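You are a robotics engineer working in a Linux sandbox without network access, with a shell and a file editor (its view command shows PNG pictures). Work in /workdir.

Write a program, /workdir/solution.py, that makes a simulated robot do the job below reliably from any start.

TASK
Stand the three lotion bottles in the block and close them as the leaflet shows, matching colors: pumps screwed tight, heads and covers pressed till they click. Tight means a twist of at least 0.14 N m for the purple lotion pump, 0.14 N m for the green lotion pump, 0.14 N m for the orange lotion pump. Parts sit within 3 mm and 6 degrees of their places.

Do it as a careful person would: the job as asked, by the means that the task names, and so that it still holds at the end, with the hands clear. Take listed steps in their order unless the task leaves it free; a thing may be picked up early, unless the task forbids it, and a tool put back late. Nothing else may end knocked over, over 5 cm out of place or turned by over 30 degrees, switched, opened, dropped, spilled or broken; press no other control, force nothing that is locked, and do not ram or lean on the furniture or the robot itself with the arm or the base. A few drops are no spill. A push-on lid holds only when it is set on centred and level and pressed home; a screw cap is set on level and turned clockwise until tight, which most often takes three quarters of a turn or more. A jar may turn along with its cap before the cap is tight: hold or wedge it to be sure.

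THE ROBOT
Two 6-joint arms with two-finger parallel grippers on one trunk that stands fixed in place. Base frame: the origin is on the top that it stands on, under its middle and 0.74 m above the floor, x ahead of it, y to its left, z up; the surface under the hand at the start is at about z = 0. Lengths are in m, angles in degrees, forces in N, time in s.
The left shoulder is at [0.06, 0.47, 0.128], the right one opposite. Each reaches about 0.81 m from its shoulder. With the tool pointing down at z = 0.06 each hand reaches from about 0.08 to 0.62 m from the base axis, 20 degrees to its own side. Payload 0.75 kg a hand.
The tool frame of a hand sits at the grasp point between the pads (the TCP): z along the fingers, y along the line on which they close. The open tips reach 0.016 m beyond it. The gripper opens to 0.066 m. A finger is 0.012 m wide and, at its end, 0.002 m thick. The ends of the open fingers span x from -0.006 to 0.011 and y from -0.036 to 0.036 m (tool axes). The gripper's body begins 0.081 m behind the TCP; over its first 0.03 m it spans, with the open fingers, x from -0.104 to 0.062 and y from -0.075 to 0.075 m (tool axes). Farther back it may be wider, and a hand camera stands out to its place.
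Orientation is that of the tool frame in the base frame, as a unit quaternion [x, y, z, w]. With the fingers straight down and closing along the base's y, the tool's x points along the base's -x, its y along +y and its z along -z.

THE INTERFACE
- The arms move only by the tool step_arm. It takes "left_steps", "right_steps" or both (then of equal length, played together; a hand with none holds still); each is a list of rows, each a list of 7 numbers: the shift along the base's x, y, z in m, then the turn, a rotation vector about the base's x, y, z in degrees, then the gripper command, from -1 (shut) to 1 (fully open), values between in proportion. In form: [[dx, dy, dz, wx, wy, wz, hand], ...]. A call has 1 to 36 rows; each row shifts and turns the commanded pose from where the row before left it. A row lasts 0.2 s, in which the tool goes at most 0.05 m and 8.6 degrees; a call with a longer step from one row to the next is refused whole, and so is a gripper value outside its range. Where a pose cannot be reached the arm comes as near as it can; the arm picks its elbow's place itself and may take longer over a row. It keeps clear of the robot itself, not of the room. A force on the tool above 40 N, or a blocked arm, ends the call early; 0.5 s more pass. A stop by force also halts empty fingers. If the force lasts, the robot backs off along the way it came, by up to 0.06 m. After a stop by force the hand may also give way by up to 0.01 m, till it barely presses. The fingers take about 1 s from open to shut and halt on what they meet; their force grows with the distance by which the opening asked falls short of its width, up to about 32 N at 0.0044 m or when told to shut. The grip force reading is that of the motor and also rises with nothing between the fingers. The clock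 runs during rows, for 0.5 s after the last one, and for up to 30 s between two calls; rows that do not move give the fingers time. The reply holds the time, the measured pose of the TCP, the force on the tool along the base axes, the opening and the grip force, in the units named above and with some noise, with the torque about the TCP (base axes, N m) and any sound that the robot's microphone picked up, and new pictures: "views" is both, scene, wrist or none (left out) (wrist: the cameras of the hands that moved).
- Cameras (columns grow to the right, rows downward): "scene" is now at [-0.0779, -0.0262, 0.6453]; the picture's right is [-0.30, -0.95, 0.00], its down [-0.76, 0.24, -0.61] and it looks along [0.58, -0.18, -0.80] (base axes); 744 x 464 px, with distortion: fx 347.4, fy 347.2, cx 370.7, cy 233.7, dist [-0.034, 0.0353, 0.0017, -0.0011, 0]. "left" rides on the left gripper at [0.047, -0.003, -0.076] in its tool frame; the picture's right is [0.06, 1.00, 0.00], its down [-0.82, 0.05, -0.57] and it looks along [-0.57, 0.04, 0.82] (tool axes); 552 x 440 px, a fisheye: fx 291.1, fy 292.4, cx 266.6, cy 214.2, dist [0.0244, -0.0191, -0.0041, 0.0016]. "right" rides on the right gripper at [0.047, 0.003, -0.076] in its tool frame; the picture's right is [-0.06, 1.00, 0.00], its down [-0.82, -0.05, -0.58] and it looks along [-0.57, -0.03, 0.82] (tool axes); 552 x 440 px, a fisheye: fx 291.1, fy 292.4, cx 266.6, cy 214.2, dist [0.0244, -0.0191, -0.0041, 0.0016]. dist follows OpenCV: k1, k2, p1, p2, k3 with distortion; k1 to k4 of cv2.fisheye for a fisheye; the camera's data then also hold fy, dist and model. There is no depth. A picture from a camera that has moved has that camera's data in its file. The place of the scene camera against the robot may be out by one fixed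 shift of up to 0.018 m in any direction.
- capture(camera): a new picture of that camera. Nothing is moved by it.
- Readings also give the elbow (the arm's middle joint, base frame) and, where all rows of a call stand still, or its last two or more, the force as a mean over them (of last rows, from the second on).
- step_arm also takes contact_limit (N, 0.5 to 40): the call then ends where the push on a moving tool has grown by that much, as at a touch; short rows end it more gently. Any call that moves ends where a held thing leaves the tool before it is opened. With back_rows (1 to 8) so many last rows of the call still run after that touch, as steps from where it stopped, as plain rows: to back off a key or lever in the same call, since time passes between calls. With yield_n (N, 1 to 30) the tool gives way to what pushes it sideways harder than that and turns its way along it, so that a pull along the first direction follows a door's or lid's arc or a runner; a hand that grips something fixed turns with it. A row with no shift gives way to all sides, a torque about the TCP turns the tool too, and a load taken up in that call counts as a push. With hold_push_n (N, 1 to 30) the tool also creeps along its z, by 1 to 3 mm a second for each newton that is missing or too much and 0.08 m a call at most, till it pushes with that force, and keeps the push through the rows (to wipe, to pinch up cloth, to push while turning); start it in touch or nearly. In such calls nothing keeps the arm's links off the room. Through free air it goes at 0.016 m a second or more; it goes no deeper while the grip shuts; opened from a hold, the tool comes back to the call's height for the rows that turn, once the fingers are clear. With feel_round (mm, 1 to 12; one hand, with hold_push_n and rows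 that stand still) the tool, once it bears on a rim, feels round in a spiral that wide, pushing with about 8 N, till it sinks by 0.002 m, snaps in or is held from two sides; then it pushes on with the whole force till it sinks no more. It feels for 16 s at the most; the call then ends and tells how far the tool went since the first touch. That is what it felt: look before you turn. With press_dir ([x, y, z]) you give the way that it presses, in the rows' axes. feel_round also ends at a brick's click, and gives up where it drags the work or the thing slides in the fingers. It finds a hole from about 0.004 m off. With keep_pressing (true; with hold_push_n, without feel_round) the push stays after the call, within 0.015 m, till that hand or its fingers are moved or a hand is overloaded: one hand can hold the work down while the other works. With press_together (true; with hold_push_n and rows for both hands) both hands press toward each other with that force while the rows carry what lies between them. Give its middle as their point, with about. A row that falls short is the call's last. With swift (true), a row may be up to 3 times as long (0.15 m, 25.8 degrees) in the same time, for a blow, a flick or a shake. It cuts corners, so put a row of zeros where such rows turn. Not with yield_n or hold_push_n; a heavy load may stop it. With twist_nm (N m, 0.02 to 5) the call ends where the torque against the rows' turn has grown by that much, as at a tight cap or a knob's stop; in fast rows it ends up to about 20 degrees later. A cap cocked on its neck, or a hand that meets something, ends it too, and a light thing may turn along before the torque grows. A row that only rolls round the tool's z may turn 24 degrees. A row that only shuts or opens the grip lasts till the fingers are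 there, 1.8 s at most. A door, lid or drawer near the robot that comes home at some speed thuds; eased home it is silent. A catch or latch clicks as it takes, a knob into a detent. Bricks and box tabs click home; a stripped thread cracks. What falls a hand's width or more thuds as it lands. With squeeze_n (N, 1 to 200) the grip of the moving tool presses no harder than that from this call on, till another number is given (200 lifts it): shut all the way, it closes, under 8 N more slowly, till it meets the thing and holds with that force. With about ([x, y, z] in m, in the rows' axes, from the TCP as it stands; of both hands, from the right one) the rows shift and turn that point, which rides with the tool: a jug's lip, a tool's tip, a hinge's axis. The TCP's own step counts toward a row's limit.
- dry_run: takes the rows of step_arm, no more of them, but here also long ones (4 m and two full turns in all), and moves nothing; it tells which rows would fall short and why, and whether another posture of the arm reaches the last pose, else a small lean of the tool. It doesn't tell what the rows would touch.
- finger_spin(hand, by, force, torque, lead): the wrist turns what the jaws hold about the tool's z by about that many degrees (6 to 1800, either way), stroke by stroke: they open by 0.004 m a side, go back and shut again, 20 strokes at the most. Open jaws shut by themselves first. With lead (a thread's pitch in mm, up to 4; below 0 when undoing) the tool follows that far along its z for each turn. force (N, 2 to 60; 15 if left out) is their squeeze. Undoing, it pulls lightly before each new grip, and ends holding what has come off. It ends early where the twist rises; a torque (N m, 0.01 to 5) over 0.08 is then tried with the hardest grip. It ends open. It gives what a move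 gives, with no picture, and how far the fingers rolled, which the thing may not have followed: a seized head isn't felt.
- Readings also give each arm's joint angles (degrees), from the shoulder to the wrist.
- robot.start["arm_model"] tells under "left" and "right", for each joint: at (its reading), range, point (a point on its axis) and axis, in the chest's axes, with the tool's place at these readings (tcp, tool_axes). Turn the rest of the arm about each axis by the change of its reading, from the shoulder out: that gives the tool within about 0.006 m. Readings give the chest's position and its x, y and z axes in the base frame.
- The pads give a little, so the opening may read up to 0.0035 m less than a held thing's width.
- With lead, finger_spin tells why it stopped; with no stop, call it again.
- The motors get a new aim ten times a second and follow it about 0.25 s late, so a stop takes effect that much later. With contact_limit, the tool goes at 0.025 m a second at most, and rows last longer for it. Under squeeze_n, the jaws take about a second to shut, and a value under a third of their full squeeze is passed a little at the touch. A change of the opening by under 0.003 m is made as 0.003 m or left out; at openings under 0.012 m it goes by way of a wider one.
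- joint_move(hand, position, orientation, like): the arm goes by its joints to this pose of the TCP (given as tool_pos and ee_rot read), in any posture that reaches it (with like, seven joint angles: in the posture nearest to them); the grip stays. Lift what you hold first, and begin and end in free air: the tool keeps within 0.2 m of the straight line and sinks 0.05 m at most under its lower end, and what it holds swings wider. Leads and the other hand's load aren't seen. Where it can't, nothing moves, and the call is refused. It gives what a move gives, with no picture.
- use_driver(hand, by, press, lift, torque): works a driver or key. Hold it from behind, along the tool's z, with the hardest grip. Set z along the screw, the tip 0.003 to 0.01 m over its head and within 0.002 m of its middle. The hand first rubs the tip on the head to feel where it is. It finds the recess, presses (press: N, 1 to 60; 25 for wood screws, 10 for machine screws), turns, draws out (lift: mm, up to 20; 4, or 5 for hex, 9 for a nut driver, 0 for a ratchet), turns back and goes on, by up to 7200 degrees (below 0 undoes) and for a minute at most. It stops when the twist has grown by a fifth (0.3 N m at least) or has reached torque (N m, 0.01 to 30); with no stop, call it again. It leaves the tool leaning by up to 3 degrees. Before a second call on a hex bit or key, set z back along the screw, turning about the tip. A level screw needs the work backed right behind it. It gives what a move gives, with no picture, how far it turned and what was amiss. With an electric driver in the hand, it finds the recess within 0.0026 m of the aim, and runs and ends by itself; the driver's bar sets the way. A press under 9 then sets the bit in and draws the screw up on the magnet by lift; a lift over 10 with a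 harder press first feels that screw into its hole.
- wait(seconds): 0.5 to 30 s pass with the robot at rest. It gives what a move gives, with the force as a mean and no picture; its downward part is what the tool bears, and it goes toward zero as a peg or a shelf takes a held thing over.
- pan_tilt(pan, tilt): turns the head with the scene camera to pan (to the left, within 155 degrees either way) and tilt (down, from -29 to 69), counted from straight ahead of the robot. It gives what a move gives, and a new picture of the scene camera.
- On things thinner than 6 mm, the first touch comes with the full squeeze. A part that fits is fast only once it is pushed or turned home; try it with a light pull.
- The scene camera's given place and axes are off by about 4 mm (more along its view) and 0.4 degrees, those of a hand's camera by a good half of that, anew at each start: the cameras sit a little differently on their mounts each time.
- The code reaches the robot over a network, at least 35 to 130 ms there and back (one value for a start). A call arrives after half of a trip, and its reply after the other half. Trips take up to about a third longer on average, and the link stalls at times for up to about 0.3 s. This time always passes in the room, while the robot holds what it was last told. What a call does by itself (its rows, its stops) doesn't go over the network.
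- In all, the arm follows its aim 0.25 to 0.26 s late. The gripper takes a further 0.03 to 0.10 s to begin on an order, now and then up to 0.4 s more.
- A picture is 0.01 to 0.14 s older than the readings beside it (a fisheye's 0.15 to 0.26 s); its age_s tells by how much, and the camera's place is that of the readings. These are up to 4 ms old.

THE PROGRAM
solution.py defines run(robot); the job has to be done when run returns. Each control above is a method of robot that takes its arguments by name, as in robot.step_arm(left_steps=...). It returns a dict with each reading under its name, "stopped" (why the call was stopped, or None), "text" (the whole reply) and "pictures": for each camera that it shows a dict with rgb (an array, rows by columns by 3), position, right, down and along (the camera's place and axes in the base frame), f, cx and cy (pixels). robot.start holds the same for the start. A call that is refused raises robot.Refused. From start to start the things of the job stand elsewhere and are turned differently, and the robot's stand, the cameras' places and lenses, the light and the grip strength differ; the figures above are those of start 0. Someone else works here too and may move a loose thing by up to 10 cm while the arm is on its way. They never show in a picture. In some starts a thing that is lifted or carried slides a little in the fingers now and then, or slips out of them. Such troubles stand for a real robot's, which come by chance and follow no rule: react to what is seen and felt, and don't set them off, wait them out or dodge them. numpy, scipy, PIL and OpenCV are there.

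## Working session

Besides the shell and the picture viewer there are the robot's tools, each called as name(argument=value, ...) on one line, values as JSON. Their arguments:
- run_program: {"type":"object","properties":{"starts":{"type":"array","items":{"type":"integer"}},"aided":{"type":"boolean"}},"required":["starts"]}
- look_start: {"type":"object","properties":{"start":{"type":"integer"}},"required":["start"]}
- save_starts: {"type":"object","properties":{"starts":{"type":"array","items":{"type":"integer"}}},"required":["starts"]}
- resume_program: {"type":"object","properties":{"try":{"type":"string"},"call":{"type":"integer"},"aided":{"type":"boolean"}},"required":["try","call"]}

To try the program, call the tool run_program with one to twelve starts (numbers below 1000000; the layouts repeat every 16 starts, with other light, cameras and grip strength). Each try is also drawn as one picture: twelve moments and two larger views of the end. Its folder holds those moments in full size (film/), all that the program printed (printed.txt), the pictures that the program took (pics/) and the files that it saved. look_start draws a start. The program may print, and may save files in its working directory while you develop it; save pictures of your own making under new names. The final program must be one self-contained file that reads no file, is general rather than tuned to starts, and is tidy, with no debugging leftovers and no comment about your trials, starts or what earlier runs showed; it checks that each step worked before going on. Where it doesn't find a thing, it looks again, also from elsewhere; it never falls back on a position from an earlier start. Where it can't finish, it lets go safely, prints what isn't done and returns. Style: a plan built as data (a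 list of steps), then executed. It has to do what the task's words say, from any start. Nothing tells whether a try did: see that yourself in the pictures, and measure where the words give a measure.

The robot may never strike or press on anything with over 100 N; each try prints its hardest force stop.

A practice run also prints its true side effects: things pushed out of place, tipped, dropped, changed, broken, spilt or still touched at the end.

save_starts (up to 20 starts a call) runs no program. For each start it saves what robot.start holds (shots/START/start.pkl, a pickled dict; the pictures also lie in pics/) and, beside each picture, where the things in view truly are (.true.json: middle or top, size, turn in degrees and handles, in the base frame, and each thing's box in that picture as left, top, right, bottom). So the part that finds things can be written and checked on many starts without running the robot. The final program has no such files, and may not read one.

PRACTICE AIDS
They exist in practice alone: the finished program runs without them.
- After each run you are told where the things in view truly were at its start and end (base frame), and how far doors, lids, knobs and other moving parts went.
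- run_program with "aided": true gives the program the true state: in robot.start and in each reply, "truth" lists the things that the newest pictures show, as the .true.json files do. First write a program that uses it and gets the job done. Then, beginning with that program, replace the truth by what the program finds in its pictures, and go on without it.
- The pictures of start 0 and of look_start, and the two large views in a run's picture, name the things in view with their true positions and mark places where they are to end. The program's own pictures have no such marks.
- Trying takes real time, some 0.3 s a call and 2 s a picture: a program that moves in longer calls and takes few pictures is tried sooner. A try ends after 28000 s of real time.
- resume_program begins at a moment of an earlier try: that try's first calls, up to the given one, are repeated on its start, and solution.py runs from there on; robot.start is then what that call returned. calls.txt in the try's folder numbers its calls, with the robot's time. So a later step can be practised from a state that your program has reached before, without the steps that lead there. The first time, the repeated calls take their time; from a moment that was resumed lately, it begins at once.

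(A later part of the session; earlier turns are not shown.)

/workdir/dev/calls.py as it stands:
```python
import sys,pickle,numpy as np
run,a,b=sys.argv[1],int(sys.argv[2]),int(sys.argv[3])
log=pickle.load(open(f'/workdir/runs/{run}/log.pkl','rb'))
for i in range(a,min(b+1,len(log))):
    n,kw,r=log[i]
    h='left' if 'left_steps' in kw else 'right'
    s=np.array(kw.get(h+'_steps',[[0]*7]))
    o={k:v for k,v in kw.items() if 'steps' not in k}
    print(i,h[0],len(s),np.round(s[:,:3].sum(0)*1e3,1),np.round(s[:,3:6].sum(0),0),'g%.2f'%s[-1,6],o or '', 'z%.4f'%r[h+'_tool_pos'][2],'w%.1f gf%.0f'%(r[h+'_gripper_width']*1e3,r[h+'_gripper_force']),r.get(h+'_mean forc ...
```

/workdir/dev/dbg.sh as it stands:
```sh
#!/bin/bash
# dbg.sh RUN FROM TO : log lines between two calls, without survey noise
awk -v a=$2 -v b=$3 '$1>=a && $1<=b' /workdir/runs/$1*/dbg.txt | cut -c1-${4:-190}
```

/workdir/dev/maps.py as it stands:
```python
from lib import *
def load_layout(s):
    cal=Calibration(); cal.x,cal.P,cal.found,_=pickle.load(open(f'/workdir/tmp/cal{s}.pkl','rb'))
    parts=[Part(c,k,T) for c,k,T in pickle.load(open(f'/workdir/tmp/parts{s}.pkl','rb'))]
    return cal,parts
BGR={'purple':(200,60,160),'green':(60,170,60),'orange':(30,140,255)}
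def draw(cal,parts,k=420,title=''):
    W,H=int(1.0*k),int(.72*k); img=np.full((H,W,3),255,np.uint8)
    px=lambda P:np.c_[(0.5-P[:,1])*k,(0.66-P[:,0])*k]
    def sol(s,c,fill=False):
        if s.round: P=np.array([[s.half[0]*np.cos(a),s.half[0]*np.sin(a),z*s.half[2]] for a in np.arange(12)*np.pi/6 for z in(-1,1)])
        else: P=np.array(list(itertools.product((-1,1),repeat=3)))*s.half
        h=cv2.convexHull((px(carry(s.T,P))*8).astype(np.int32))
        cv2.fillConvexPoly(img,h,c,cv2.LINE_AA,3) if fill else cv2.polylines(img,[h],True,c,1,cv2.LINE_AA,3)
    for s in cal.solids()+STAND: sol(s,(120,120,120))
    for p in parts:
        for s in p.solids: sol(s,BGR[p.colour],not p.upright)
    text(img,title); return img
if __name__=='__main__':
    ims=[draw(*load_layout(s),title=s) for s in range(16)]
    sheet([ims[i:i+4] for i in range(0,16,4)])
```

```bash
cd /workdir && for r in runs/025_*; do echo "$r $(grep -c 'Looking again' $r/printed.txt) $(tail -2 $r/printed.txt | tr '\n' ' ')"; grep 'Looking again' $r/printed.txt | sort | uniq -c | sort -rn | cut -c1-140; done
```

```text
runs/025_start32 7 All three bottles are closed. cpu 158 calls 1205 
      5 Looking again: the purple pump is not screwed down.
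      2 Looking again: the hand could not be brought into place.
runs/025_start34 7 All three bottles are closed. cpu 187 calls 1212 
      3 Looking again: the purple pump is not screwed down.
      2 Looking again: the hand could not be brought into place.
      1 Looking again: the orange pump is not screwed down.
      1 Looking again: the green pump is not screwed down.
runs/025_start35 16 Not done: green pump, orange pump, green head, orange head, green cover, orange cover. cpu 286 calls 1678 
      6 Looking again: the orange pump is not screwed down.
      6 Looking again: the green pump is not screwed down.
      3 Looking again: the purple pump is not screwed down.
      1 Looking again: the green bottle is not where it should be.
runs/025_start36 18 Not done: purple bottle, purple pump, green pump, orange pump, purple head, green head, orange head, purple cover, green cover, orange cover. cpu 302 calls 1429 
      6 Looking again: the green pump is not screwed down.
      5 Looking again: the orange pump is not screwed down.
      5 Looking again: no hand can take the purple bottle.
      1 Looking again: the left arm was stopped: stopped in row 31 (left hand): the held thing left the tool; the commanded pose is now the 
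      1 Looking again: a pose is out of reach.
runs/025_start37 10 Not done: purple pump, purple head, purple cover. cpu 226 calls 1312 
      6 Looking again: the purple pump is not screwed down.
      1 Looking again: the orange pump is not screwed down.
      1 Looking again: the left arm was stopped: stopped in row 13 (left hand): the held thing left the tool; the commanded pose is now the 
      1 Looking again: the hand could not be brought into place.
      1 Looking again: the green pump is not screwed down.
runs/025_start38 16 Not done: purple pump, green pump, purple head, green head, purple cover, green cover. cpu 325 calls 1734 
      6 Looking again: the purple pump is not screwed down.
      6 Looking again: the green pump is not screwed down.
      2 Looking again: the orange pump is not screwed down.
      1 Looking again: the left arm was stopped: stopped in row 9 (left hand): the held thing left the tool; the commanded pose is now the m
      1 Looking again: the hand could not be brought into place.
runs/025_start39 11 Not done: purple bottle, purple pump, purple head, purple cover. cpu 919 calls 1182 
      6 Looking again: the purple bottle was not found.
      1 Looking again: the purple pump was not found.
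      1 Looking again: the purple pump is not where it should be.
      1 Looking again: the orange pump was not found.
      1 Looking again: the orange pump is not screwed down.
      1 Looking again: the block is not where it was.
runs/025_start40 16 Not done: purple pump, green pump, purple head, green head, purple cover, green cover. cpu 355 calls 1493 
      5 Looking again: the purple pump is not screwed down.
      5 Looking again: no hand can take the green pump.
      2 Looking again: the orange pump is not screwed down.
      2 Looking again: the hand could not be brought into place.
      1 Looking again: the fingers did not close on the purple pump as they should.
      1 Looking again: a pose is out of reach.
runs/025_start42 11 Not done: purple pump, purple head, purple cover. cpu 207 calls 1356 
      6 Looking again: the purple pump is not screwed down.
      3 Looking again: the orange pump is not screwed down.
      1 Looking again: the green pump is not screwed down.
      1 Looking again: a pose is out of reach.
runs/025_start43 9 Not done: purple pump, purple head, purple cover. cpu 169 calls 1218 
      6 Looking again: the purple pump is not screwed down.
      2 Looking again: the hand could not be brought into place.
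      1 Looking again: the green pump is not screwed down.
runs/025_start44 5 All three bottles are closed. cpu 153 calls 1089 
      4 Looking again: the orange pump is not screwed down.
      1 Looking again: the purple pump is not screwed down.
runs/025_start46 8 Not done: green pump, green head, green cover. cpu 201 calls 1182 
      6 Looking again: the green pump is not screwed down.
      1 Looking again: the purple pump is not screwed down.
      1 Looking again: the orange pump is not screwed down.
```

```bash
cd /workdir && sh dev/dbg.sh 025_start39 448 476 170; python3 dev/calls.py 025_start39 459 474 | cut -c1-220; cat dev/joints.py
```

```text
448    look 1 bl 178/188 bo 55/55 ra 11/21 stray [-0.1 0.0 -0.0][0.0 0.0 0.0]
448 refit purple pump q0.44 [0.2 -0.0 0.8][0.1 0.2 -0.0]
448 t1515 ===== screw purple pump
448 strokeplan left lean 0 count 33
449    travel left [355.2 179.9 153.5] [1.2 1.1 -0.8][0.3 -0.1 0.3]
450    look 1 bl 100/108 bo 56/56 stray [0.1 0.2 0.0][0.0 -0.0 0.0]
450 refit purple pump q0.54 [-0.1 -0.5 0.1][0.0 -0.0 -0.1]
451    move [1.1 -0.1 0.2][0.2 -0.1 0.1] [-0.2, -1.0, 2.7]
451    settle 0 [1.1 -0.1 0.2][0.2 -0.1 0.1]
452    move [-0.8 -0.4 0.0][0.1 -0.0 0.0] [0.6, -0.1, 1.9]
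453    settle 1 [-0.8 -0.3 1.1][0.1 -0.1 -0.2]
455 t1535 stroke purple pump 240 [1.7 0.8 -1.7][1.0 -0.1 0.8] F [1.4, -1.4, 5.4] T [-0.11, 0.0, 0.04] heard None | None
457    move [1.1 -0.6 1.2][0.1 0.1 -0.1] [-1.0, 0.8, -2.8]
458    look 1 bl 138/148 bo 30/30 ra 11/20 stray [-0.1 0.0 0.2][-0.0 0.0 -0.0]
458 refit purple pump q0.45 [-0.2 1.0 1.2][-0.2 0.0 0.0]
458 strokeplan left lean 0 count 33
460    travel left [354.8 180.4 153.5] [0.1 -1.4 -0.6][-0.1 -0.1 -0.4]
461    look 1 bl 117/134 bo 48/48 stray [-0.1 0.1 -0.1][0.0 0.0 0.0]
461 refit purple pump q0.47 [-0.6 -0.4 0.1][0.0 0.0 -0.0]
462    move [-0.4 0.3 0.2][0.2 0.3 -0.2] [0.6, -0.4, 1.9]
462    settle 0 [-0.4 0.3 0.2][0.2 0.3 -0.2]
463    move [1.1 -0.5 0.7][-0.0 0.0 0.2] [1.1, -0.5, 1.6]
468    settle 5 [0.6 -0.4 2.6][-0.2 -0.2 0.0]
470 t1574 stroke purple pump 240 [0.8 -0.2 9.5][1.6 -0.4 0.8] F [-0.7, 1.4, 1.1] T [0.17, 0.19, 0.07] heard None | None
472    move [-0.7 1.2 -3.2][0.1 0.2 -0.0] [0.5, 0.1, -2.0]
473    look 1 bl 126/145 bo 64/64 ra 3/3 stray [-0.0 -0.1 0.0][-0.0 0.0 0.0]
473 refit purple pump q0.19 [0.1 -0.2 0.3][0.1 0.0 -0.0]
473 strokeplan left lean 0 count 33
475    travel left [354.2 180.1 153.5] [-1.2 -1.7 0.6][-0.0 0.2 -0.3]
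476    look 1 bl 102/127 bo 51/51 stray [0.0 0.1 -0.0][0.0 -0.0 -0.0]
476 refit purple pump q0.14 [-0.9 -0.1 0.0][0.0 -0.0 -0.0]
476    trouble in execute : the purple pump is not where it should be
459 l 29 [-2.3  2.3 -4.3] [-11.  -0. 148.] g0.39  z0.1512 w45.8 gf0 [1.0, -0.9, -0.1] [-0.03, -0.05, -0.03]   
460 l 28 [-0.8  0.9  0.1] [ -9.   1. 128.] g0.39  z0.1516 w45.8 gf0 [3.09, -3.43, 0.66] [0.11, 0.14, 0.0]   
461 l 2 [0. 0. 0.] [0. 0. 0.] g0.39 {'views': 'wrist'} z0.1516 w45.8 gf0 [4.13, -4.53, 1.36] [0.13, 0.14, 0.02]   pic
462 l 5 [ -0.    0.1 -29.5] [1. 1. 0.] g0.39  z0.1363 w45.8 gf0 [0.65, -1.07, 2.32] [0.07, 0.12, -0.01]   
463 l 8 [  0.5  -0.7 -21.4] [-0. -0. -0.] g0.39  z0.1145 w45.8 gf0 [0.6, -0.84, 2.33] [0.07, 0.15, 0.0]   
464 l 4 [-1.1 -0.2  0.5] [-0. -0. -0.] g0.39  z0.1131 w45.8 gf0 [0.78, -0.74, 2.04] [0.09, 0.16, 0.01]   
465 l 4 [-1.7  0.6 13.3] [-1. -1. -0.] g0.39  z0.1144 w45.8 gf0 [3.83, -4.01, 0.81] [0.07, 0.11, 0.04]   
466 l 4 [  3.1  -3.3 -10.6] [1. 1. 0.] g0.39  z0.1144 w45.8 gf0 [-1.75, 2.0, -0.2] [0.09, 0.11, -0.02]   
467 l 4 [-0.4  0.5 -3.8] [1. 1. 0.] g0.39  z0.1091 w45.8 gf0 [-3.56, 4.07, -1.35] [-0.11, -0.12, -0.03]   
468 l 4 [ 1.6 -0.6 17.4] [-2. -2. -0.] g0.39  z0.1148 w45.8 gf0 [0.03, -0.5, -1.87] [0.1, 0.12, 0.0]   
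469 l 3 [0. 0. 0.] [0. 0. 0.] g-1.00 {'squeeze_n': 200} z0.1152 w28.3 gf33 [0.7, -0.64, -0.47] [-0.07, -0.05, 0.02]   
470 l 35 [-0.  0.  0.] [  15.   -2. -240.] g-1.00 {'twist_nm': 0.2} z0.1248 w28.3 gf33 [-1.22, 1.33, -0.15] [0.17, 0.19, 0.07]   
471 l 3 [0. 0. 0.] [0. 0. 0.] g0.39  z0.1247 w46.4 gf0 [-1.42, 1.51, -0.94] [0.05, 0.01, 0.01]   
472 l 8 [-2.3  1.2 49.4] [-1. -1.  0.] g0.39  z0.1613 w46.4 gf0 [-0.54, 0.57, -3.19] [-0.1, -0.09, 0.0]   
473 l 2 [0. 0. 0.] [0. 0. 0.] g0.39 {'views': 'wrist'} z0.1618 w46.4 gf0 [-0.71, -0.09, -2.75] [-0.08, -0.11, 0.01]   pic
474 l 27 [-1.5  1.4 -9.4] [-10.  -0. 137.] g0.39  z0.1589 w46.4 gf0 [2.1, -3.1, 0.8] [0.08, 0.07, -0.04]   
"""joints.py RUN A B: per call, joint angles, command minus angle (less sag), strain, lead"""
from caselib import *
def walk(run):
    log=pickle.load(open(rundir(run)+'/log.pkl','rb'))
    class L: state=None
    cal=Calibration(); arms={h:Arm(L,h,cal) for h in HANDS}; L.state=log[0][2]
    cmd={h:forward(h,arms[h].q) for h in HANDS}; exact={h:True for h in HANDS}
    for i,(n,kw,r) in enumerate(log):
        if n!='step_arm' or 'refused' in r: continue
        L.state=r; h='left' if 'left_steps' in kw else 'right'; a=arms[h]
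        for row in kw[h+'_steps']: cmd[h]=nudged(cmd[h],np.r_[np.array(row[3:6])*DEG,row[:3]])
        if r['stopped']: cmd[h]=forward(h,a.q)
        if 'hold_push_n' in kw: exact[h]=False
        if r['stopped']: exact[h]=True
        yield i,h,a,cmd[h],exact[h],kw,r
if __name__=='__main__':
    run,A,B=sys.argv[1],int(sys.argv[2]),int(sys.argv[3]); q0={}
    for i,h,a,cmd,exact,kw,r in walk(run):
        if A<=i<=B and h+'_mean force' in r:
            q=a.q; q0.setdefault(h,q)
            print(i,h[0],len(kw[h+'_steps']),'dq',(q-q0[h])/DEG,'cmd-q',((inverse_near(h,cmd,q)-q-sag(h,q))/DEG)[:5],'*'*exact,'-S*strain',(-SLACK*a.strain()/DEG)[:5],'fr',(friction(h,q)/DEG)[1:3]); q0[h]=q
```

```bash
cd /workdir && for r in runs/025_*; do grep -B3 "trouble in settle" $r/dbg.txt | cut -c1-110 | sed "s/^/${r: -2} /"; done | grep -v "look\|--" | head -50; grep -h "  settle" runs/025_*/dbg.txt | awk '{print $3}' | sort | uniq -c
```

```text
32 230    move [-0.0 0.6 -1.0][-0.3 -0.0 0.2] [2.2, 2.4, 2.9]
32 230    settle 0 [-0.0 0.6 -1.0][-0.3 -0.0 0.2]
32 231    move [-0.1 2.7 1.5][0.3 -0.1 -0.1] [5.2, 8.5, 0.6]
32 236    trouble in settle : the hand could not be brought into place
32 549 refit green pump q0.62 [0.5 0.7 -0.0][-0.0 0.0 -0.1]
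32 550    move [0.5 -0.8 5.0][1.2 -0.5 -0.1] [6.3, 9.1, 1.2]
32 552    trouble in settle : the hand could not be brought into place
34 142 release lean 2 c0.05 q [51.7 27.9 72.4 0.4 82.9 -128.1]
34 143    move [-0.5 0.4 3.7][-0.4 -0.3 -0.1] [4.6, -5.0, -1.2]
34 144    move [0.4 -1.2 4.4][-0.2 -0.1 -0.1] [-6.3, 7.4, 1.8]
34 145    trouble in settle : the hand could not be brought into place
34 757 refit orange pump q0.49 [0.7 -0.3 0.0][0.0 0.0 0.2]
34 758    move [-0.1 -1.0 4.7][-0.5 -0.5 0.1] [5.3, -9.2, 2.6]
34 760    trouble in settle : the hand could not be brought into place
37 635 refit orange pump q0.17 [-0.5 0.5 0.0][-0.0 -0.0 -0.0]
37 636    move [0.3 -0.4 12.6][-1.3 -0.9 0.1] [5.0, -6.2, 7.3]
37 638    trouble in settle : the hand could not be brought into place
38 383 refit orange pump q0.75 [0.3 -0.9 0.2][0.1 -0.0 -0.1]
38 384    move [1.8 0.5 -4.1][0.4 0.4 0.3] [-6.6, 10.2, -2.8]
38 386    trouble in settle : the hand could not be brought into place
40 788 refit orange pump q0.65 [-0.0 0.0 0.1][0.0 -0.0 -0.0]
40 789    move [0.3 -0.6 3.6][-0.5 -0.4 -0.0] [5.8, -9.9, 2.0]
40 791    trouble in settle : the hand could not be brought into place
40 1054    move [-1.6 3.3 1.0][0.4 -0.2 0.2] [-0.2, 0.5, 2.3]
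40 1055    settle 1 [0.6 1.3 0.0][0.2 -0.1 -0.2]
40 1056    move [-2.8 5.2 9.5][1.1 -0.7 0.9] [-1.1, 8.4, 7.0]
40 1057    trouble in settle : the hand could not be brought into place
43 348    move [0.2 -0.7 -1.7][-0.1 0.2 0.1] [6.0, 7.9, 2.8]
43 348    settle 0 [0.2 -0.7 -1.7][-0.1 0.2 0.1]
43 349    move [1.4 -1.3 -0.5][-0.2 -0.0 -0.2] [5.4, 7.9, 1.4]
43 354    trouble in settle : the hand could not be brought into place
43 655    move [-0.9 -0.3 1.5][0.3 -0.4 0.2] [-0.7, -1.0, -1.9]
43 655    settle 0 [-0.9 -0.3 1.5][0.3 -0.4 0.2]
43 656    move [-0.0 2.3 -2.6][-0.1 0.0 0.2] [0.5, 1.3, 2.5]
43 661    trouble in settle : the hand could not be brought into place
    500 0
    359 1
    161 2
     68 3
     59 4
    125 5
```

```bash
cd /workdir/dev && python3 joints.py 025_start32 229 236 | cut -c1-200; python3 joints.py 025_start43 347 354| cut -c1-200;  python3 joints.py 025_start34 141 145| cut -c1-200; python3 joints.py 025_start34 755 760| cut -c1-200
```

```text
229 r 2 dq [0. 0. 0. 0. 0. 0.] cmd-q [ 0.27  1.7   1.87 -0.46 -1.37] * -S*strain [-0.05  1.19  0.21  0.01 -0.2 ] fr [1.22 0.36]
230 r 6 dq [ 0.24  0.71  2.55 -0.77 -2.38  0.02] cmd-q [ 0.23  1.58  2.11 -0.3  -1.51] * -S*strain [ 0.04  1.22  0.38 -0.03 -0.16] fr [1.22 0.36]
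231 r 8 dq [ 0.03 -0.44  4.59  0.3  -4.64  0.41] cmd-q [ 0.11 -1.16  2.93 -0.33 -1.79] * -S*strain [-0.02 -1.44  0.17  0.   -0.18] fr [1.22 0.36]
232 r 4 dq [ 0.   -0.37  1.59 -0.16 -0.78  0.26] cmd-q [-0.01 -0.84  2.58 -0.17 -1.55] * -S*strain [-0.04 -0.86  0.22 -0.02  0.19] fr [1.22 0.36]
233 r 4 dq [-0.14 -0.2  -0.56  0.09  0.43 -0.55] cmd-q [ 0.04 -1.14  2.52 -0.26 -1.92] * -S*strain [-0.04 -1.23 -0.41  0.04  0.15] fr [1.21 0.36]
234 r 4 dq [-0.19  0.03  1.86  0.15 -1.48 -0.32] cmd-q [ 0.24  1.72  1.2  -0.42 -0.85] * -S*strain [ 0.04  2.1   0.67 -0.04  0.27] fr [1.21 0.36]
235 r 4 dq [ 0.    0.13 -1.41 -0.25  0.84 -0.03] cmd-q [ 0.43  1.38  0.6  -0.35 -0.74] * -S*strain [ 0.03  0.91 -0.28 -0.01  0.1 ] fr [1.22 0.36]
236 r 4 dq [ 0.25 -0.13 -0.87 -0.12  0.77  0.2 ] cmd-q [ 0.37  1.22  1.34 -0.23 -1.13] * -S*strain [ 0.05  1.06 -0.25 -0.04  0.16] fr [1.21 0.36]
347 r 2 dq [0. 0. 0. 0. 0. 0.] cmd-q [ 0.43 -0.74  2.48 -1.12 -1.38] * -S*strain [ 0.   -1.15  0.02  0.06 -0.17] fr [1.23 0.36]
348 r 6 dq [-0.03 -1.04  6.36 -0.53 -4.92 -0.42] cmd-q [ 0.55 -0.41  1.73 -1.32 -0.98] * -S*strain [ 0.02 -1.32  0.09 -0.12 -0.22] fr [1.23 0.36]
349 r 8 dq [ 0.08 -0.08  4.16 -0.24 -4.17  0.09] cmd-q [ 0.71 -0.08  1.47 -1.18 -0.83] * -S*strain [-0.02 -0.8   0.23 -0.04 -0.2 ] fr [1.23 0.36]
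350 r 4 dq [ 0.37 -0.29  0.67 -0.02 -0.49 -0.03] cmd-q [ 0.54 -0.31  1.29 -0.96 -0.75] * -S*strain [-0.07 -1.12  0.19 -0.01 -0.17] fr [1.23 0.36]
351 r 4 dq [ 0.    0.15 -0.   -0.01 -0.26  0.09] cmd-q [ 0.34  2.23  0.2  -0.74 -0.31] * -S*strain [-0.04  1.11 -0.01 -0.    0.18] fr [1.23 0.36]
352 r 4 dq [-0.3   0.02 -0.09  0.34 -0.2  -0.14] cmd-q [ 0.44  2.36 -0.29 -0.89  0.15] * -S*strain [-0.02  1.09  0.2   0.03  0.1 ] fr [1.23 0.36]
353 r 4 dq [ 0.05 -0.04 -0.59 -0.25  0.42  0.05] cmd-q [ 0.51  2.03 -0.37 -0.86  0.24] * -S*strain [ 0.08  0.39 -0.13  0.04 -0.22] fr [1.23 0.36]
354 r 4 dq [-0.03  0.03  1.4   0.1  -0.41 -0.03] cmd-q [ 0.53  3.02 -1.13 -0.96  0.78] * -S*strain [ 0.01  0.97  0.21 -0.01  0.01] fr [1.23 0.36]
141 l 5 dq [0. 0. 0. 0. 0. 0.] cmd-q [ 1.59  0.35 -4.12 -0.12  3.22]  -S*strain [ 0.03  0.53 -0.59 -0.08  0.06] fr [1.11 0.36]
142 l 2 dq [ 0.01  0.03 -0.07  0.    0.04  0.01] cmd-q [ 1.58  0.32 -4.06 -0.12  3.18]  -S*strain [-0.04  0.51 -0.57 -0.01  0.04] fr [1.11 0.36]
143 l 5 dq [-0.17 -0.82  1.22  0.49 -1.03 -0.26] cmd-q [ 1.62 -1.36 -3.81 -0.13  3.2 ]  -S*strain [-0.01 -1.87  0.15  0.03 -0.15] fr [1.1  0.36]
144 l 5 dq [ 0.02  0.68 -0.79  0.04  0.44  0.02] cmd-q [ 1.56  0.79 -3.63 -0.13  2.51]  -S*strain [-0.18  3.92  0.17 -0.01 -0.11] fr [1.11 0.36]
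145 l 4 dq [0. 0. 0. 0. 0. 0.] cmd-q [ 1.59  0.52 -3.5  -0.13  2.64]  -S*strain [-0.11  3.15  0.19 -0.05 -0.17] fr [1.11 0.36]
755 l 2 dq [0. 0. 0. 0. 0. 0.] cmd-q [-0.05  1.79  1.14  0.16 -0.25] * -S*strain [-0.03  1.32 -0.03  0.02  0.25] fr [1.25 0.36]
756 l 17 dq [ 0.2   0.1  -0.78  0.05  0.83 65.91] cmd-q [-0.5   0.22  3.91  1.32 -2.56] * -S*strain [-0.05  1.1  -0.    0.01  0.17] fr [1.25 0.36]
757 l 2 dq [ 0.01  0.06 -0.14 -0.    0.07  0.  ] cmd-q [-0.5   0.16  4.04  1.32 -2.64] * -S*strain [ 0.04  1.04 -0.01  0.05  0.15] fr [1.25 0.36]
758 l 6 dq [-0.01 -1.54  5.26 -0.04 -4.3   0.35] cmd-q [-0.7  -1.4   3.91  1.5  -2.55] * -S*strain [ 0.01 -1.1   0.06  0.06 -0.27] fr [1.24 0.36]
759 l 4 dq [-0.05  0.6   0.53 -0.15 -0.01  0.18] cmd-q [-0.8   1.02  3.25  1.59 -2.18] * -S*strain [-0.1   1.26  0.3  -0.01  0.08] fr [1.24 0.36]
760 l 4 dq [-0.15  0.43 -2.4   0.2   1.06 -0.46] cmd-q [-0.73 -2.46  5.37  1.77 -3.52] * -S*strain [-0.07 -0.73 -0.29  0.03  0.28] fr [1.24 0.36]
```

```bash
cd /workdir && for r in runs/025_*; do echo "${r: -2} $(grep -m20 '   look' $r/dbg.txt | awk '{s=0;t=0; for(i=4;i<=NF;i++) if($i ~ /^[0-9]+\/[0-9]+$/){split($i,a,"/"); s+=a[1]; t+=a[2]} printf "%d/%d ", s,t}')"; done; cat dev/caselib.py; sed -n 1,80p dev/fake.py; cat dev/t54.py
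```

```text
32 161/173 402/537 268/305 234/243 324/354 334/366 218/222 111/124 281/339 203/231 167/201 346/491 337/392 296/309 408/449 369/387 279/298 183/208 286/319 210/259 
34 224/258 415/536 388/417 327/368 377/403 361/396 310/342 148/193 272/348 230/244 110/122 319/463 230/301 172/203 219/276 317/384 148/186 85/92 272/369 109/132 
35 256/288 440/545 441/455 320/335 440/468 410/442 361/396 207/234 299/354 280/296 91/99 313/473 158/254 155/173 175/233 314/365 104/118 61/83 306/411 90/109 
36 252/281 412/536 414/437 349/357 402/426 387/401 331/343 184/222 313/370 260/279 129/133 343/459 261/318 151/200 261/312 355/394 141/184 91/96 312/367 132/141 
37 175/202 412/535 393/420 331/341 373/405 380/396 314/334 178/216 312/367 258/278 121/127 348/455 245/284 191/208 276/329 375/415 164/182 85/99 282/354 162/174 
38 234/266 407/536 386/416 299/350 391/421 393/405 321/340 185/222 298/352 250/269 127/141 291/459 230/315 169/211 204/262 311/369 144/165 81/88 284/365 104/126 
39 194/221 424/535 393/417 337/360 423/449 396/416 330/360 196/252 325/378 301/330 146/153 259/455 128/312 98/207 245/313 322/392 122/177 69/97 155/372 61/137 
40 255/284 429/536 386/417 332/345 353/401 394/408 326/344 179/204 310/357 251/270 132/140 314/458 234/307 192/209 247/291 344/388 144/169 90/97 285/369 124/139 
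42 129/137 401/541 263/327 243/250 357/398 355/389 216/228 112/141 296/355 228/257 185/214 340/482 364/415 290/307 406/450 365/396 264/282 165/195 292/338 233/275 
43 252/288 400/526 367/393 324/337 359/381 364/387 299/308 179/203 298/336 216/236 136/145 292/455 230/266 170/222 227/282 335/368 140/194 97/104 252/332 105/136 
44 114/133 373/538 258/297 224/241 282/314 313/347 199/226 93/121 253/328 193/216 169/205 353/491 349/402 273/297 381/436 356/398 269/300 176/209 256/304 205/244 
46 255/281 390/527 392/410 320/336 403/431 389/405 300/326 186/220 305/358 247/275 125/136 330/459 254/293 187/203 214/268 342/386 145/174 93/98 277/341 115/138 
from lib import *
from t19 import draw_part
import zlib
US=lambda l:[Solid(*s) for s in l]
def rundir(run): return glob.glob(f'/workdir/runs/{run}*')[0]
def load_cases(run):
    d=rundir(run); cases,raw,states=pickle.load(open(d+'/cases.pkl','rb'))
    files={c:sorted(glob.glob(d+f'/pics/*_{c}.png'),key=lambda f:int(os.path.basename(f).split('_')[0])) for c in('left','right','scene')}
    def view(key,T):
        d=raw[key]; v=View(d['camera'],{**d['picture'],'rgb':cv2.imread(files[key[0]][key[1]])[:,:,::-1].copy()},d['q']); v.T=T
        v.usable=np.unpackbits(np.frombuffer(zlib.decompress(d['usable']),np.uint8))[:v.usable.size].reshape(v.usable.shape).astype(bool); v.screens=US(d['screens']); v.find_colours(d['white']); return v
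    return cases,view,states
def job_at(run,call):
    """a Job as it stood at the last step that began by this call"""
    d=rundir(run); cases,raw,states=pickle.load(open(d+'/cases.pkl','rb')); log=pickle.load(open(d+'/log.pkl','rb'))
    st=[s for s in states if s[0]<=call][-1]
    class R:
        class Refused(Exception): pass
        start=log[call][2]
    j=Job(R); j.calibration.x,j.calibration.P,j.calibration.found=st[3].copy(),st[4].astype(float),list(FIXTURES)
    for c,k,T,done in st[5]: j.parts[c,k].T,j.parts[c,k].done=T,done
    return j,st,cases
def survey_at(run,call):
    """job and views of the survey whose pan_tilt is the first at or after this call"""
    R=Replay(os.path.basename(rundir(run))); i0=next(i for i,l in enumerate(R.log) if i>=call and l[0]=='pan_tilt'); _,_,states=pickle.load(open(rundir(run)+'/cases.pkl','rb'))
    j,st,_=job_at(run,max(i0,states[0][0])); later=[s for s in states if s[0]>i0]
    if later: j.calibration.x,j.calibration.P=later[0][3].copy(),later[0][4].astype(float)
    cal=j.calibration; views=[]; end=later[0][0] if later else len(R.log)
    for i in range(i0,min(end+1,len(R.log))):
        n,kw,r=R.log[i]
        if 'refused' in r or (n=='pan_tilt' and i>i0): 
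            if n=='pan_tilt': break
            continue
        R.note(r)
        for c,p in R.load(r)['pictures'].items():
            j.link.state=r; q=None if c=='scene' else j.arms[c].q; v=View(c,p,q); v.T=cal.camera(v)
            if q is not None: v.mask_fingers(j.arms[c].pose,j.arms[c].width); o=j.other(j.arms[c]); v.screens=arm_solids(o.hand,o.pose)
            cal.update(v,keep=False); cal.balance(v); views.append(v); v.call=i
    return j,views,R.truth
"""kinematic dry run of the job: no vision, perfect arms"""
from maps import *
exec(open('/workdir/dev/notes.py').read())
class Robot:
    class Refused(Exception): pass
    def __init__(s,cal):
        s.T={h:forward(h,cal.joints(h,mirrored(h,*PARK))) for h in HANDS}; s.w={h:.066 for h in HANDS}; s.n=0; s.t=0; s.turned=0; s.C={h:forward(h,(q:=inverse(h,s.T[h]))+sag(h,q)) for h in HANDS}; s.start=s.state()
    def state(s,**k):
        r=dict(time=s.t,stopped=None,text='',**{}); 
        for h in HANDS:
            r.update({h+'_tool_pos':s.T[h][:3,3],h+'_ee_rot':Rotation.from_matrix(s.T[h][:3,:3]).as_quat(),h+'_joint angles':np.insert(inverse(h,s.T[h]),2,0)/DEG,h+'_gripper_width':s.w[h],h+'_force':0,h+'_torque':np.zeros(3),h+'_mean force':np.zeros(3)})
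        r.update(k); return r
    def step_arm(s,**k):
        h='left' if 'left_steps' in k else 'right'; s.n+=1; s.t+=.5; j=s.job
        for w in k[h+'_steps']:
            s.C[h]=nudged(s.C[h],np.r_[np.array(w[3:6])*DEG,w[:3]]); s.t+=.2; q=inverse(h,s.T[h]); c=inverse(h,s.C[h])
            if not np.isfinite(c).all(): print('OUT OF REACH'); s.C[h]=s.T[h]; return s.state(stopped='reach')
            c=c-sag(h,c-sag(h,c))+SLACK*j.arms[h].load_torques(q); b=friction(h,q); s.T[h]=forward(h,np.clip(q,c-b,c+b))
            if 'twist_nm' in k:
                s.turned+=abs(w[5])
                if s.turned>650: s.C[h]=s.T[h]; return s.state(stopped='twist')
        o=(w[6]+1)/2*.066; s.w[h]=o if o>0 else s.width-.001
        if 'feel_round' in k:
            se=SEATS[j.hold.part.kind]; s.T[h]=shifted(s.T[h],-Z*(se.entry-se.loose+.002)); s.C[h]=s.T[h]; s.turned=0; return s.state(stopped='felt',heard='snap' if j.hold.part.kind=='cover' else None)
        return s.state(heard='snap' if 'hold_push_n' in k else None)
class V: to_arm=np.eye(4); aligned=True; met={'block':[],'rack':[]}
class Fake(Job):
    def look(s,arm):
        for p in s.parts.values():
            if p.done: p.T=s.seat_pose(p)
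        if s.hold: s.hold.part.T=arm.pose@s.hold.grip
        return V()
    def refit(s,*a): pass
    def check_hold(s,v): return 0
    def survey(s,anew):
        s.n=getattr(s,'n',0)+1
        if s.n>3: raise End
        for a in s.arms.values(): s.park(a)
    def grip(s,arm,part,w): s.link.robot.width=w; Job.grip(s,arm,part,w)
def _lead(a):
    R=a.link.robot; q=inverse(a.hand,R.T[a.hand]); return (inverse(a.hand,R.C[a.hand])-q-sag(a.hand,q)+SLACK*a.load_torques(q))/friction(a.hand,q)
Arm.lead=_lead; Arm.contact=lambda a: 0*Z
def go(n):
    cal,parts=load_layout(n); R=Robot(cal); j=R.job=Fake(R); j.calibration=cal
    for a in j.arms.values(): a.calibration=cal
    for p in parts: j.parts[p.colour,p.kind].T=p.T
    out=open(f'/workdir/tmp/fake{n}.txt','w',buffering=1); install_notes(out,lambda:R.n); t=time.time(); print(n,end=' ')
    try: j.work()
    except End: pass
    L=open(out.name).read().split('\n'); print('   cpu %.0f t %.0f calls %d legs %d'%(time.time()-t,R.t,R.n,sum(' route ' in l for l in L)),[l.split('=====')[1] for l in L if 'set_aside' in l],'max cost',max(float(l.split(' c')[-1].split()[0]) for l in L if ' route ' in l and 'trouble' not in l),flush=True)
if __name__=='__main__':
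    for n in map(int,sys.argv[1:]): go(n)
"""t54.py RUN CALL colour kind: replay a survey's search for one part"""
from caselib import *
run,call,colour,kind=sys.argv[1],int(sys.argv[2]),sys.argv[3],sys.argv[4]
j,views,truth=survey_at(run,call); t=truth[tname(colour,kind)]; print({k:v for k,v in t.items() if k!='box'}); p=j.parts[colour,kind]; print('was',None if p.T is None else p.middle*1e3)
lost=j.review(views); print('lost',[str(x) for x in lost]); t0=time.time()
votes=colour_votes(views,j.solids()); print('blobs',[(b*1e3).round() for b in blobs(votes[colour],{"bottle":.05,"cover":.03,"pump":.026,"head":.017}[kind],6)])
find_parts({x:j.seat_pose(x,SEATS[x.kind].loose) for x in lost},views,j.solids())
for x in lost: print(x,'q%.2f'%x.quality,None if x.T is None else ((x.middle*1e3).round(),x.T[:3,2]))
print('%.0fs'%(time.time()-t0))
c=np.array(t['centre']); ims=[]
for v in best_views(c,views,[],8):
    im,px=crop(v,c,.065,380)
    for x in j.parts.values():
        if x.T is not None and norm(x.middle-c)<.08:
            for e in outline(x,x.T,v,j.solids(x)): cv2.circle(im,tuple((px(e[:3])*4).round().astype(int)),4,(0,0,255) if e[9] else (255,255,0) if e[10] else (0,255,255),-1,cv2.LINE_AA,2)
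    ims.append(text(im,v.call))
sheet([ims[:4],ims[4:]],sys.argv[5] if len(sys.argv)>5 else '/workdir/tmp/m1.png')
```

```bash
cd /workdir && cat > dev/t59.py <<'E'
import glob,re,sys
for d in sorted(glob.glob('/workdir/runs/%s*'%sys.argv[1])):
    L=open(d+'/dbg.txt').read().split('\n'); out=[]; 
    ends=[i for i,l in enumerate(L) if '##### surveyed' in l]
    for e in ends:
        s=e
        while s>0 and '=====' not in L[s-1] and 'trouble in execute' not in L[s-1] and '#####' not in L[s-1]: s-=1
        h=None; acc={'left':[],'right':[]}
        for l in L[s:e]:
            if ' travel ' in l: h=l.split()[2]
            if '  look ' in l and h: acc[h].append([sum(map(int,x)) for x in zip(*re.findall(r'(\d+)/(\d+)',l))] or [0,0])
        out.append('/'.join('%d'%(100*sum(a for a,b in v[-10:])/max(1,sum(b for a,b in v[-10:]))) for v in acc.values()))
    print(d[-2:],' '.join(out))
E
python3 dev/t59.py 025; grep -h " press " runs/025_*/dbg.txt | grep -v ===== | awk '{print $5,$6, ($0 ~ /snap/)}' | sort | uniq -c;  grep -h " felt " runs/025_*/dbg.txt | awk '{print $5, ($0 ~ /snap/)}' | sort | uniq -c
```

```text
32 88/86 93/92 93/92 95/92 94/92 94/91 94/92 95/92 94/93
34 86/78 90/84 93/88 92/88 93/87 92/87 91/86 92/88 93/87
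35 91/76 91/82 92/83 93/85 91/85 92/86 95/86 93/84 94/83 94/82 95/84 92/84 94/81 94/83 94/81 94/82 93/81 93/83
36 90/82 81/85 93/86 92/90 93/89 93/88 94/90 93/90 93/90 93/88 93/89 94/89 93/88 92/89 94/87 92/92 94/87 93/91 93/88
37 91/85 95/91 95/90 95/92 94/90 93/88 95/90 95/89 93/91 93/90 93/90 94/90
38 90/77 91/83 94/86 93/85 93/85 94/87 94/85 94/85 92/88 95/87 92/82 93/85 94/88 93/88 94/87 95/85 94/87 94/87
39 84/51 89/56 92/60 89/66 82/77 84/82 83/86 81/86 82/87 81/85 81/86 84/86 82/88
40 91/84 88/88 94/89 94/88 92/87 95/87 94/89 95/89 93/86 95/87 94/86 95/89 93/89 94/87 94/89 95/87 94/87 94/89
42 86/86 91/91 92/92 92/92 93/92 94/91 92/91 93/92 92/92 93/93 92/91 93/92 92/92
43 92/79 95/84 95/84 94/85 93/86 94/84 94/83 95/85 93/86 94/83 94/87
44 83/84 93/93 92/91 93/89 92/92 91/91 90/90
46 91/83 93/88 94/89 94/91 95/90 93/90 93/89 94/91 94/91 93/89
      8 cover 15 0
      4 cover 15 1
      8 cover 23 1
      3 head 15 0
      4 head 15 1
      3 head 23 1
     39 bottle 0
     12 cover 0
     10 cover 1
      8 head 0
     15 head 1
     34 pump 0
```

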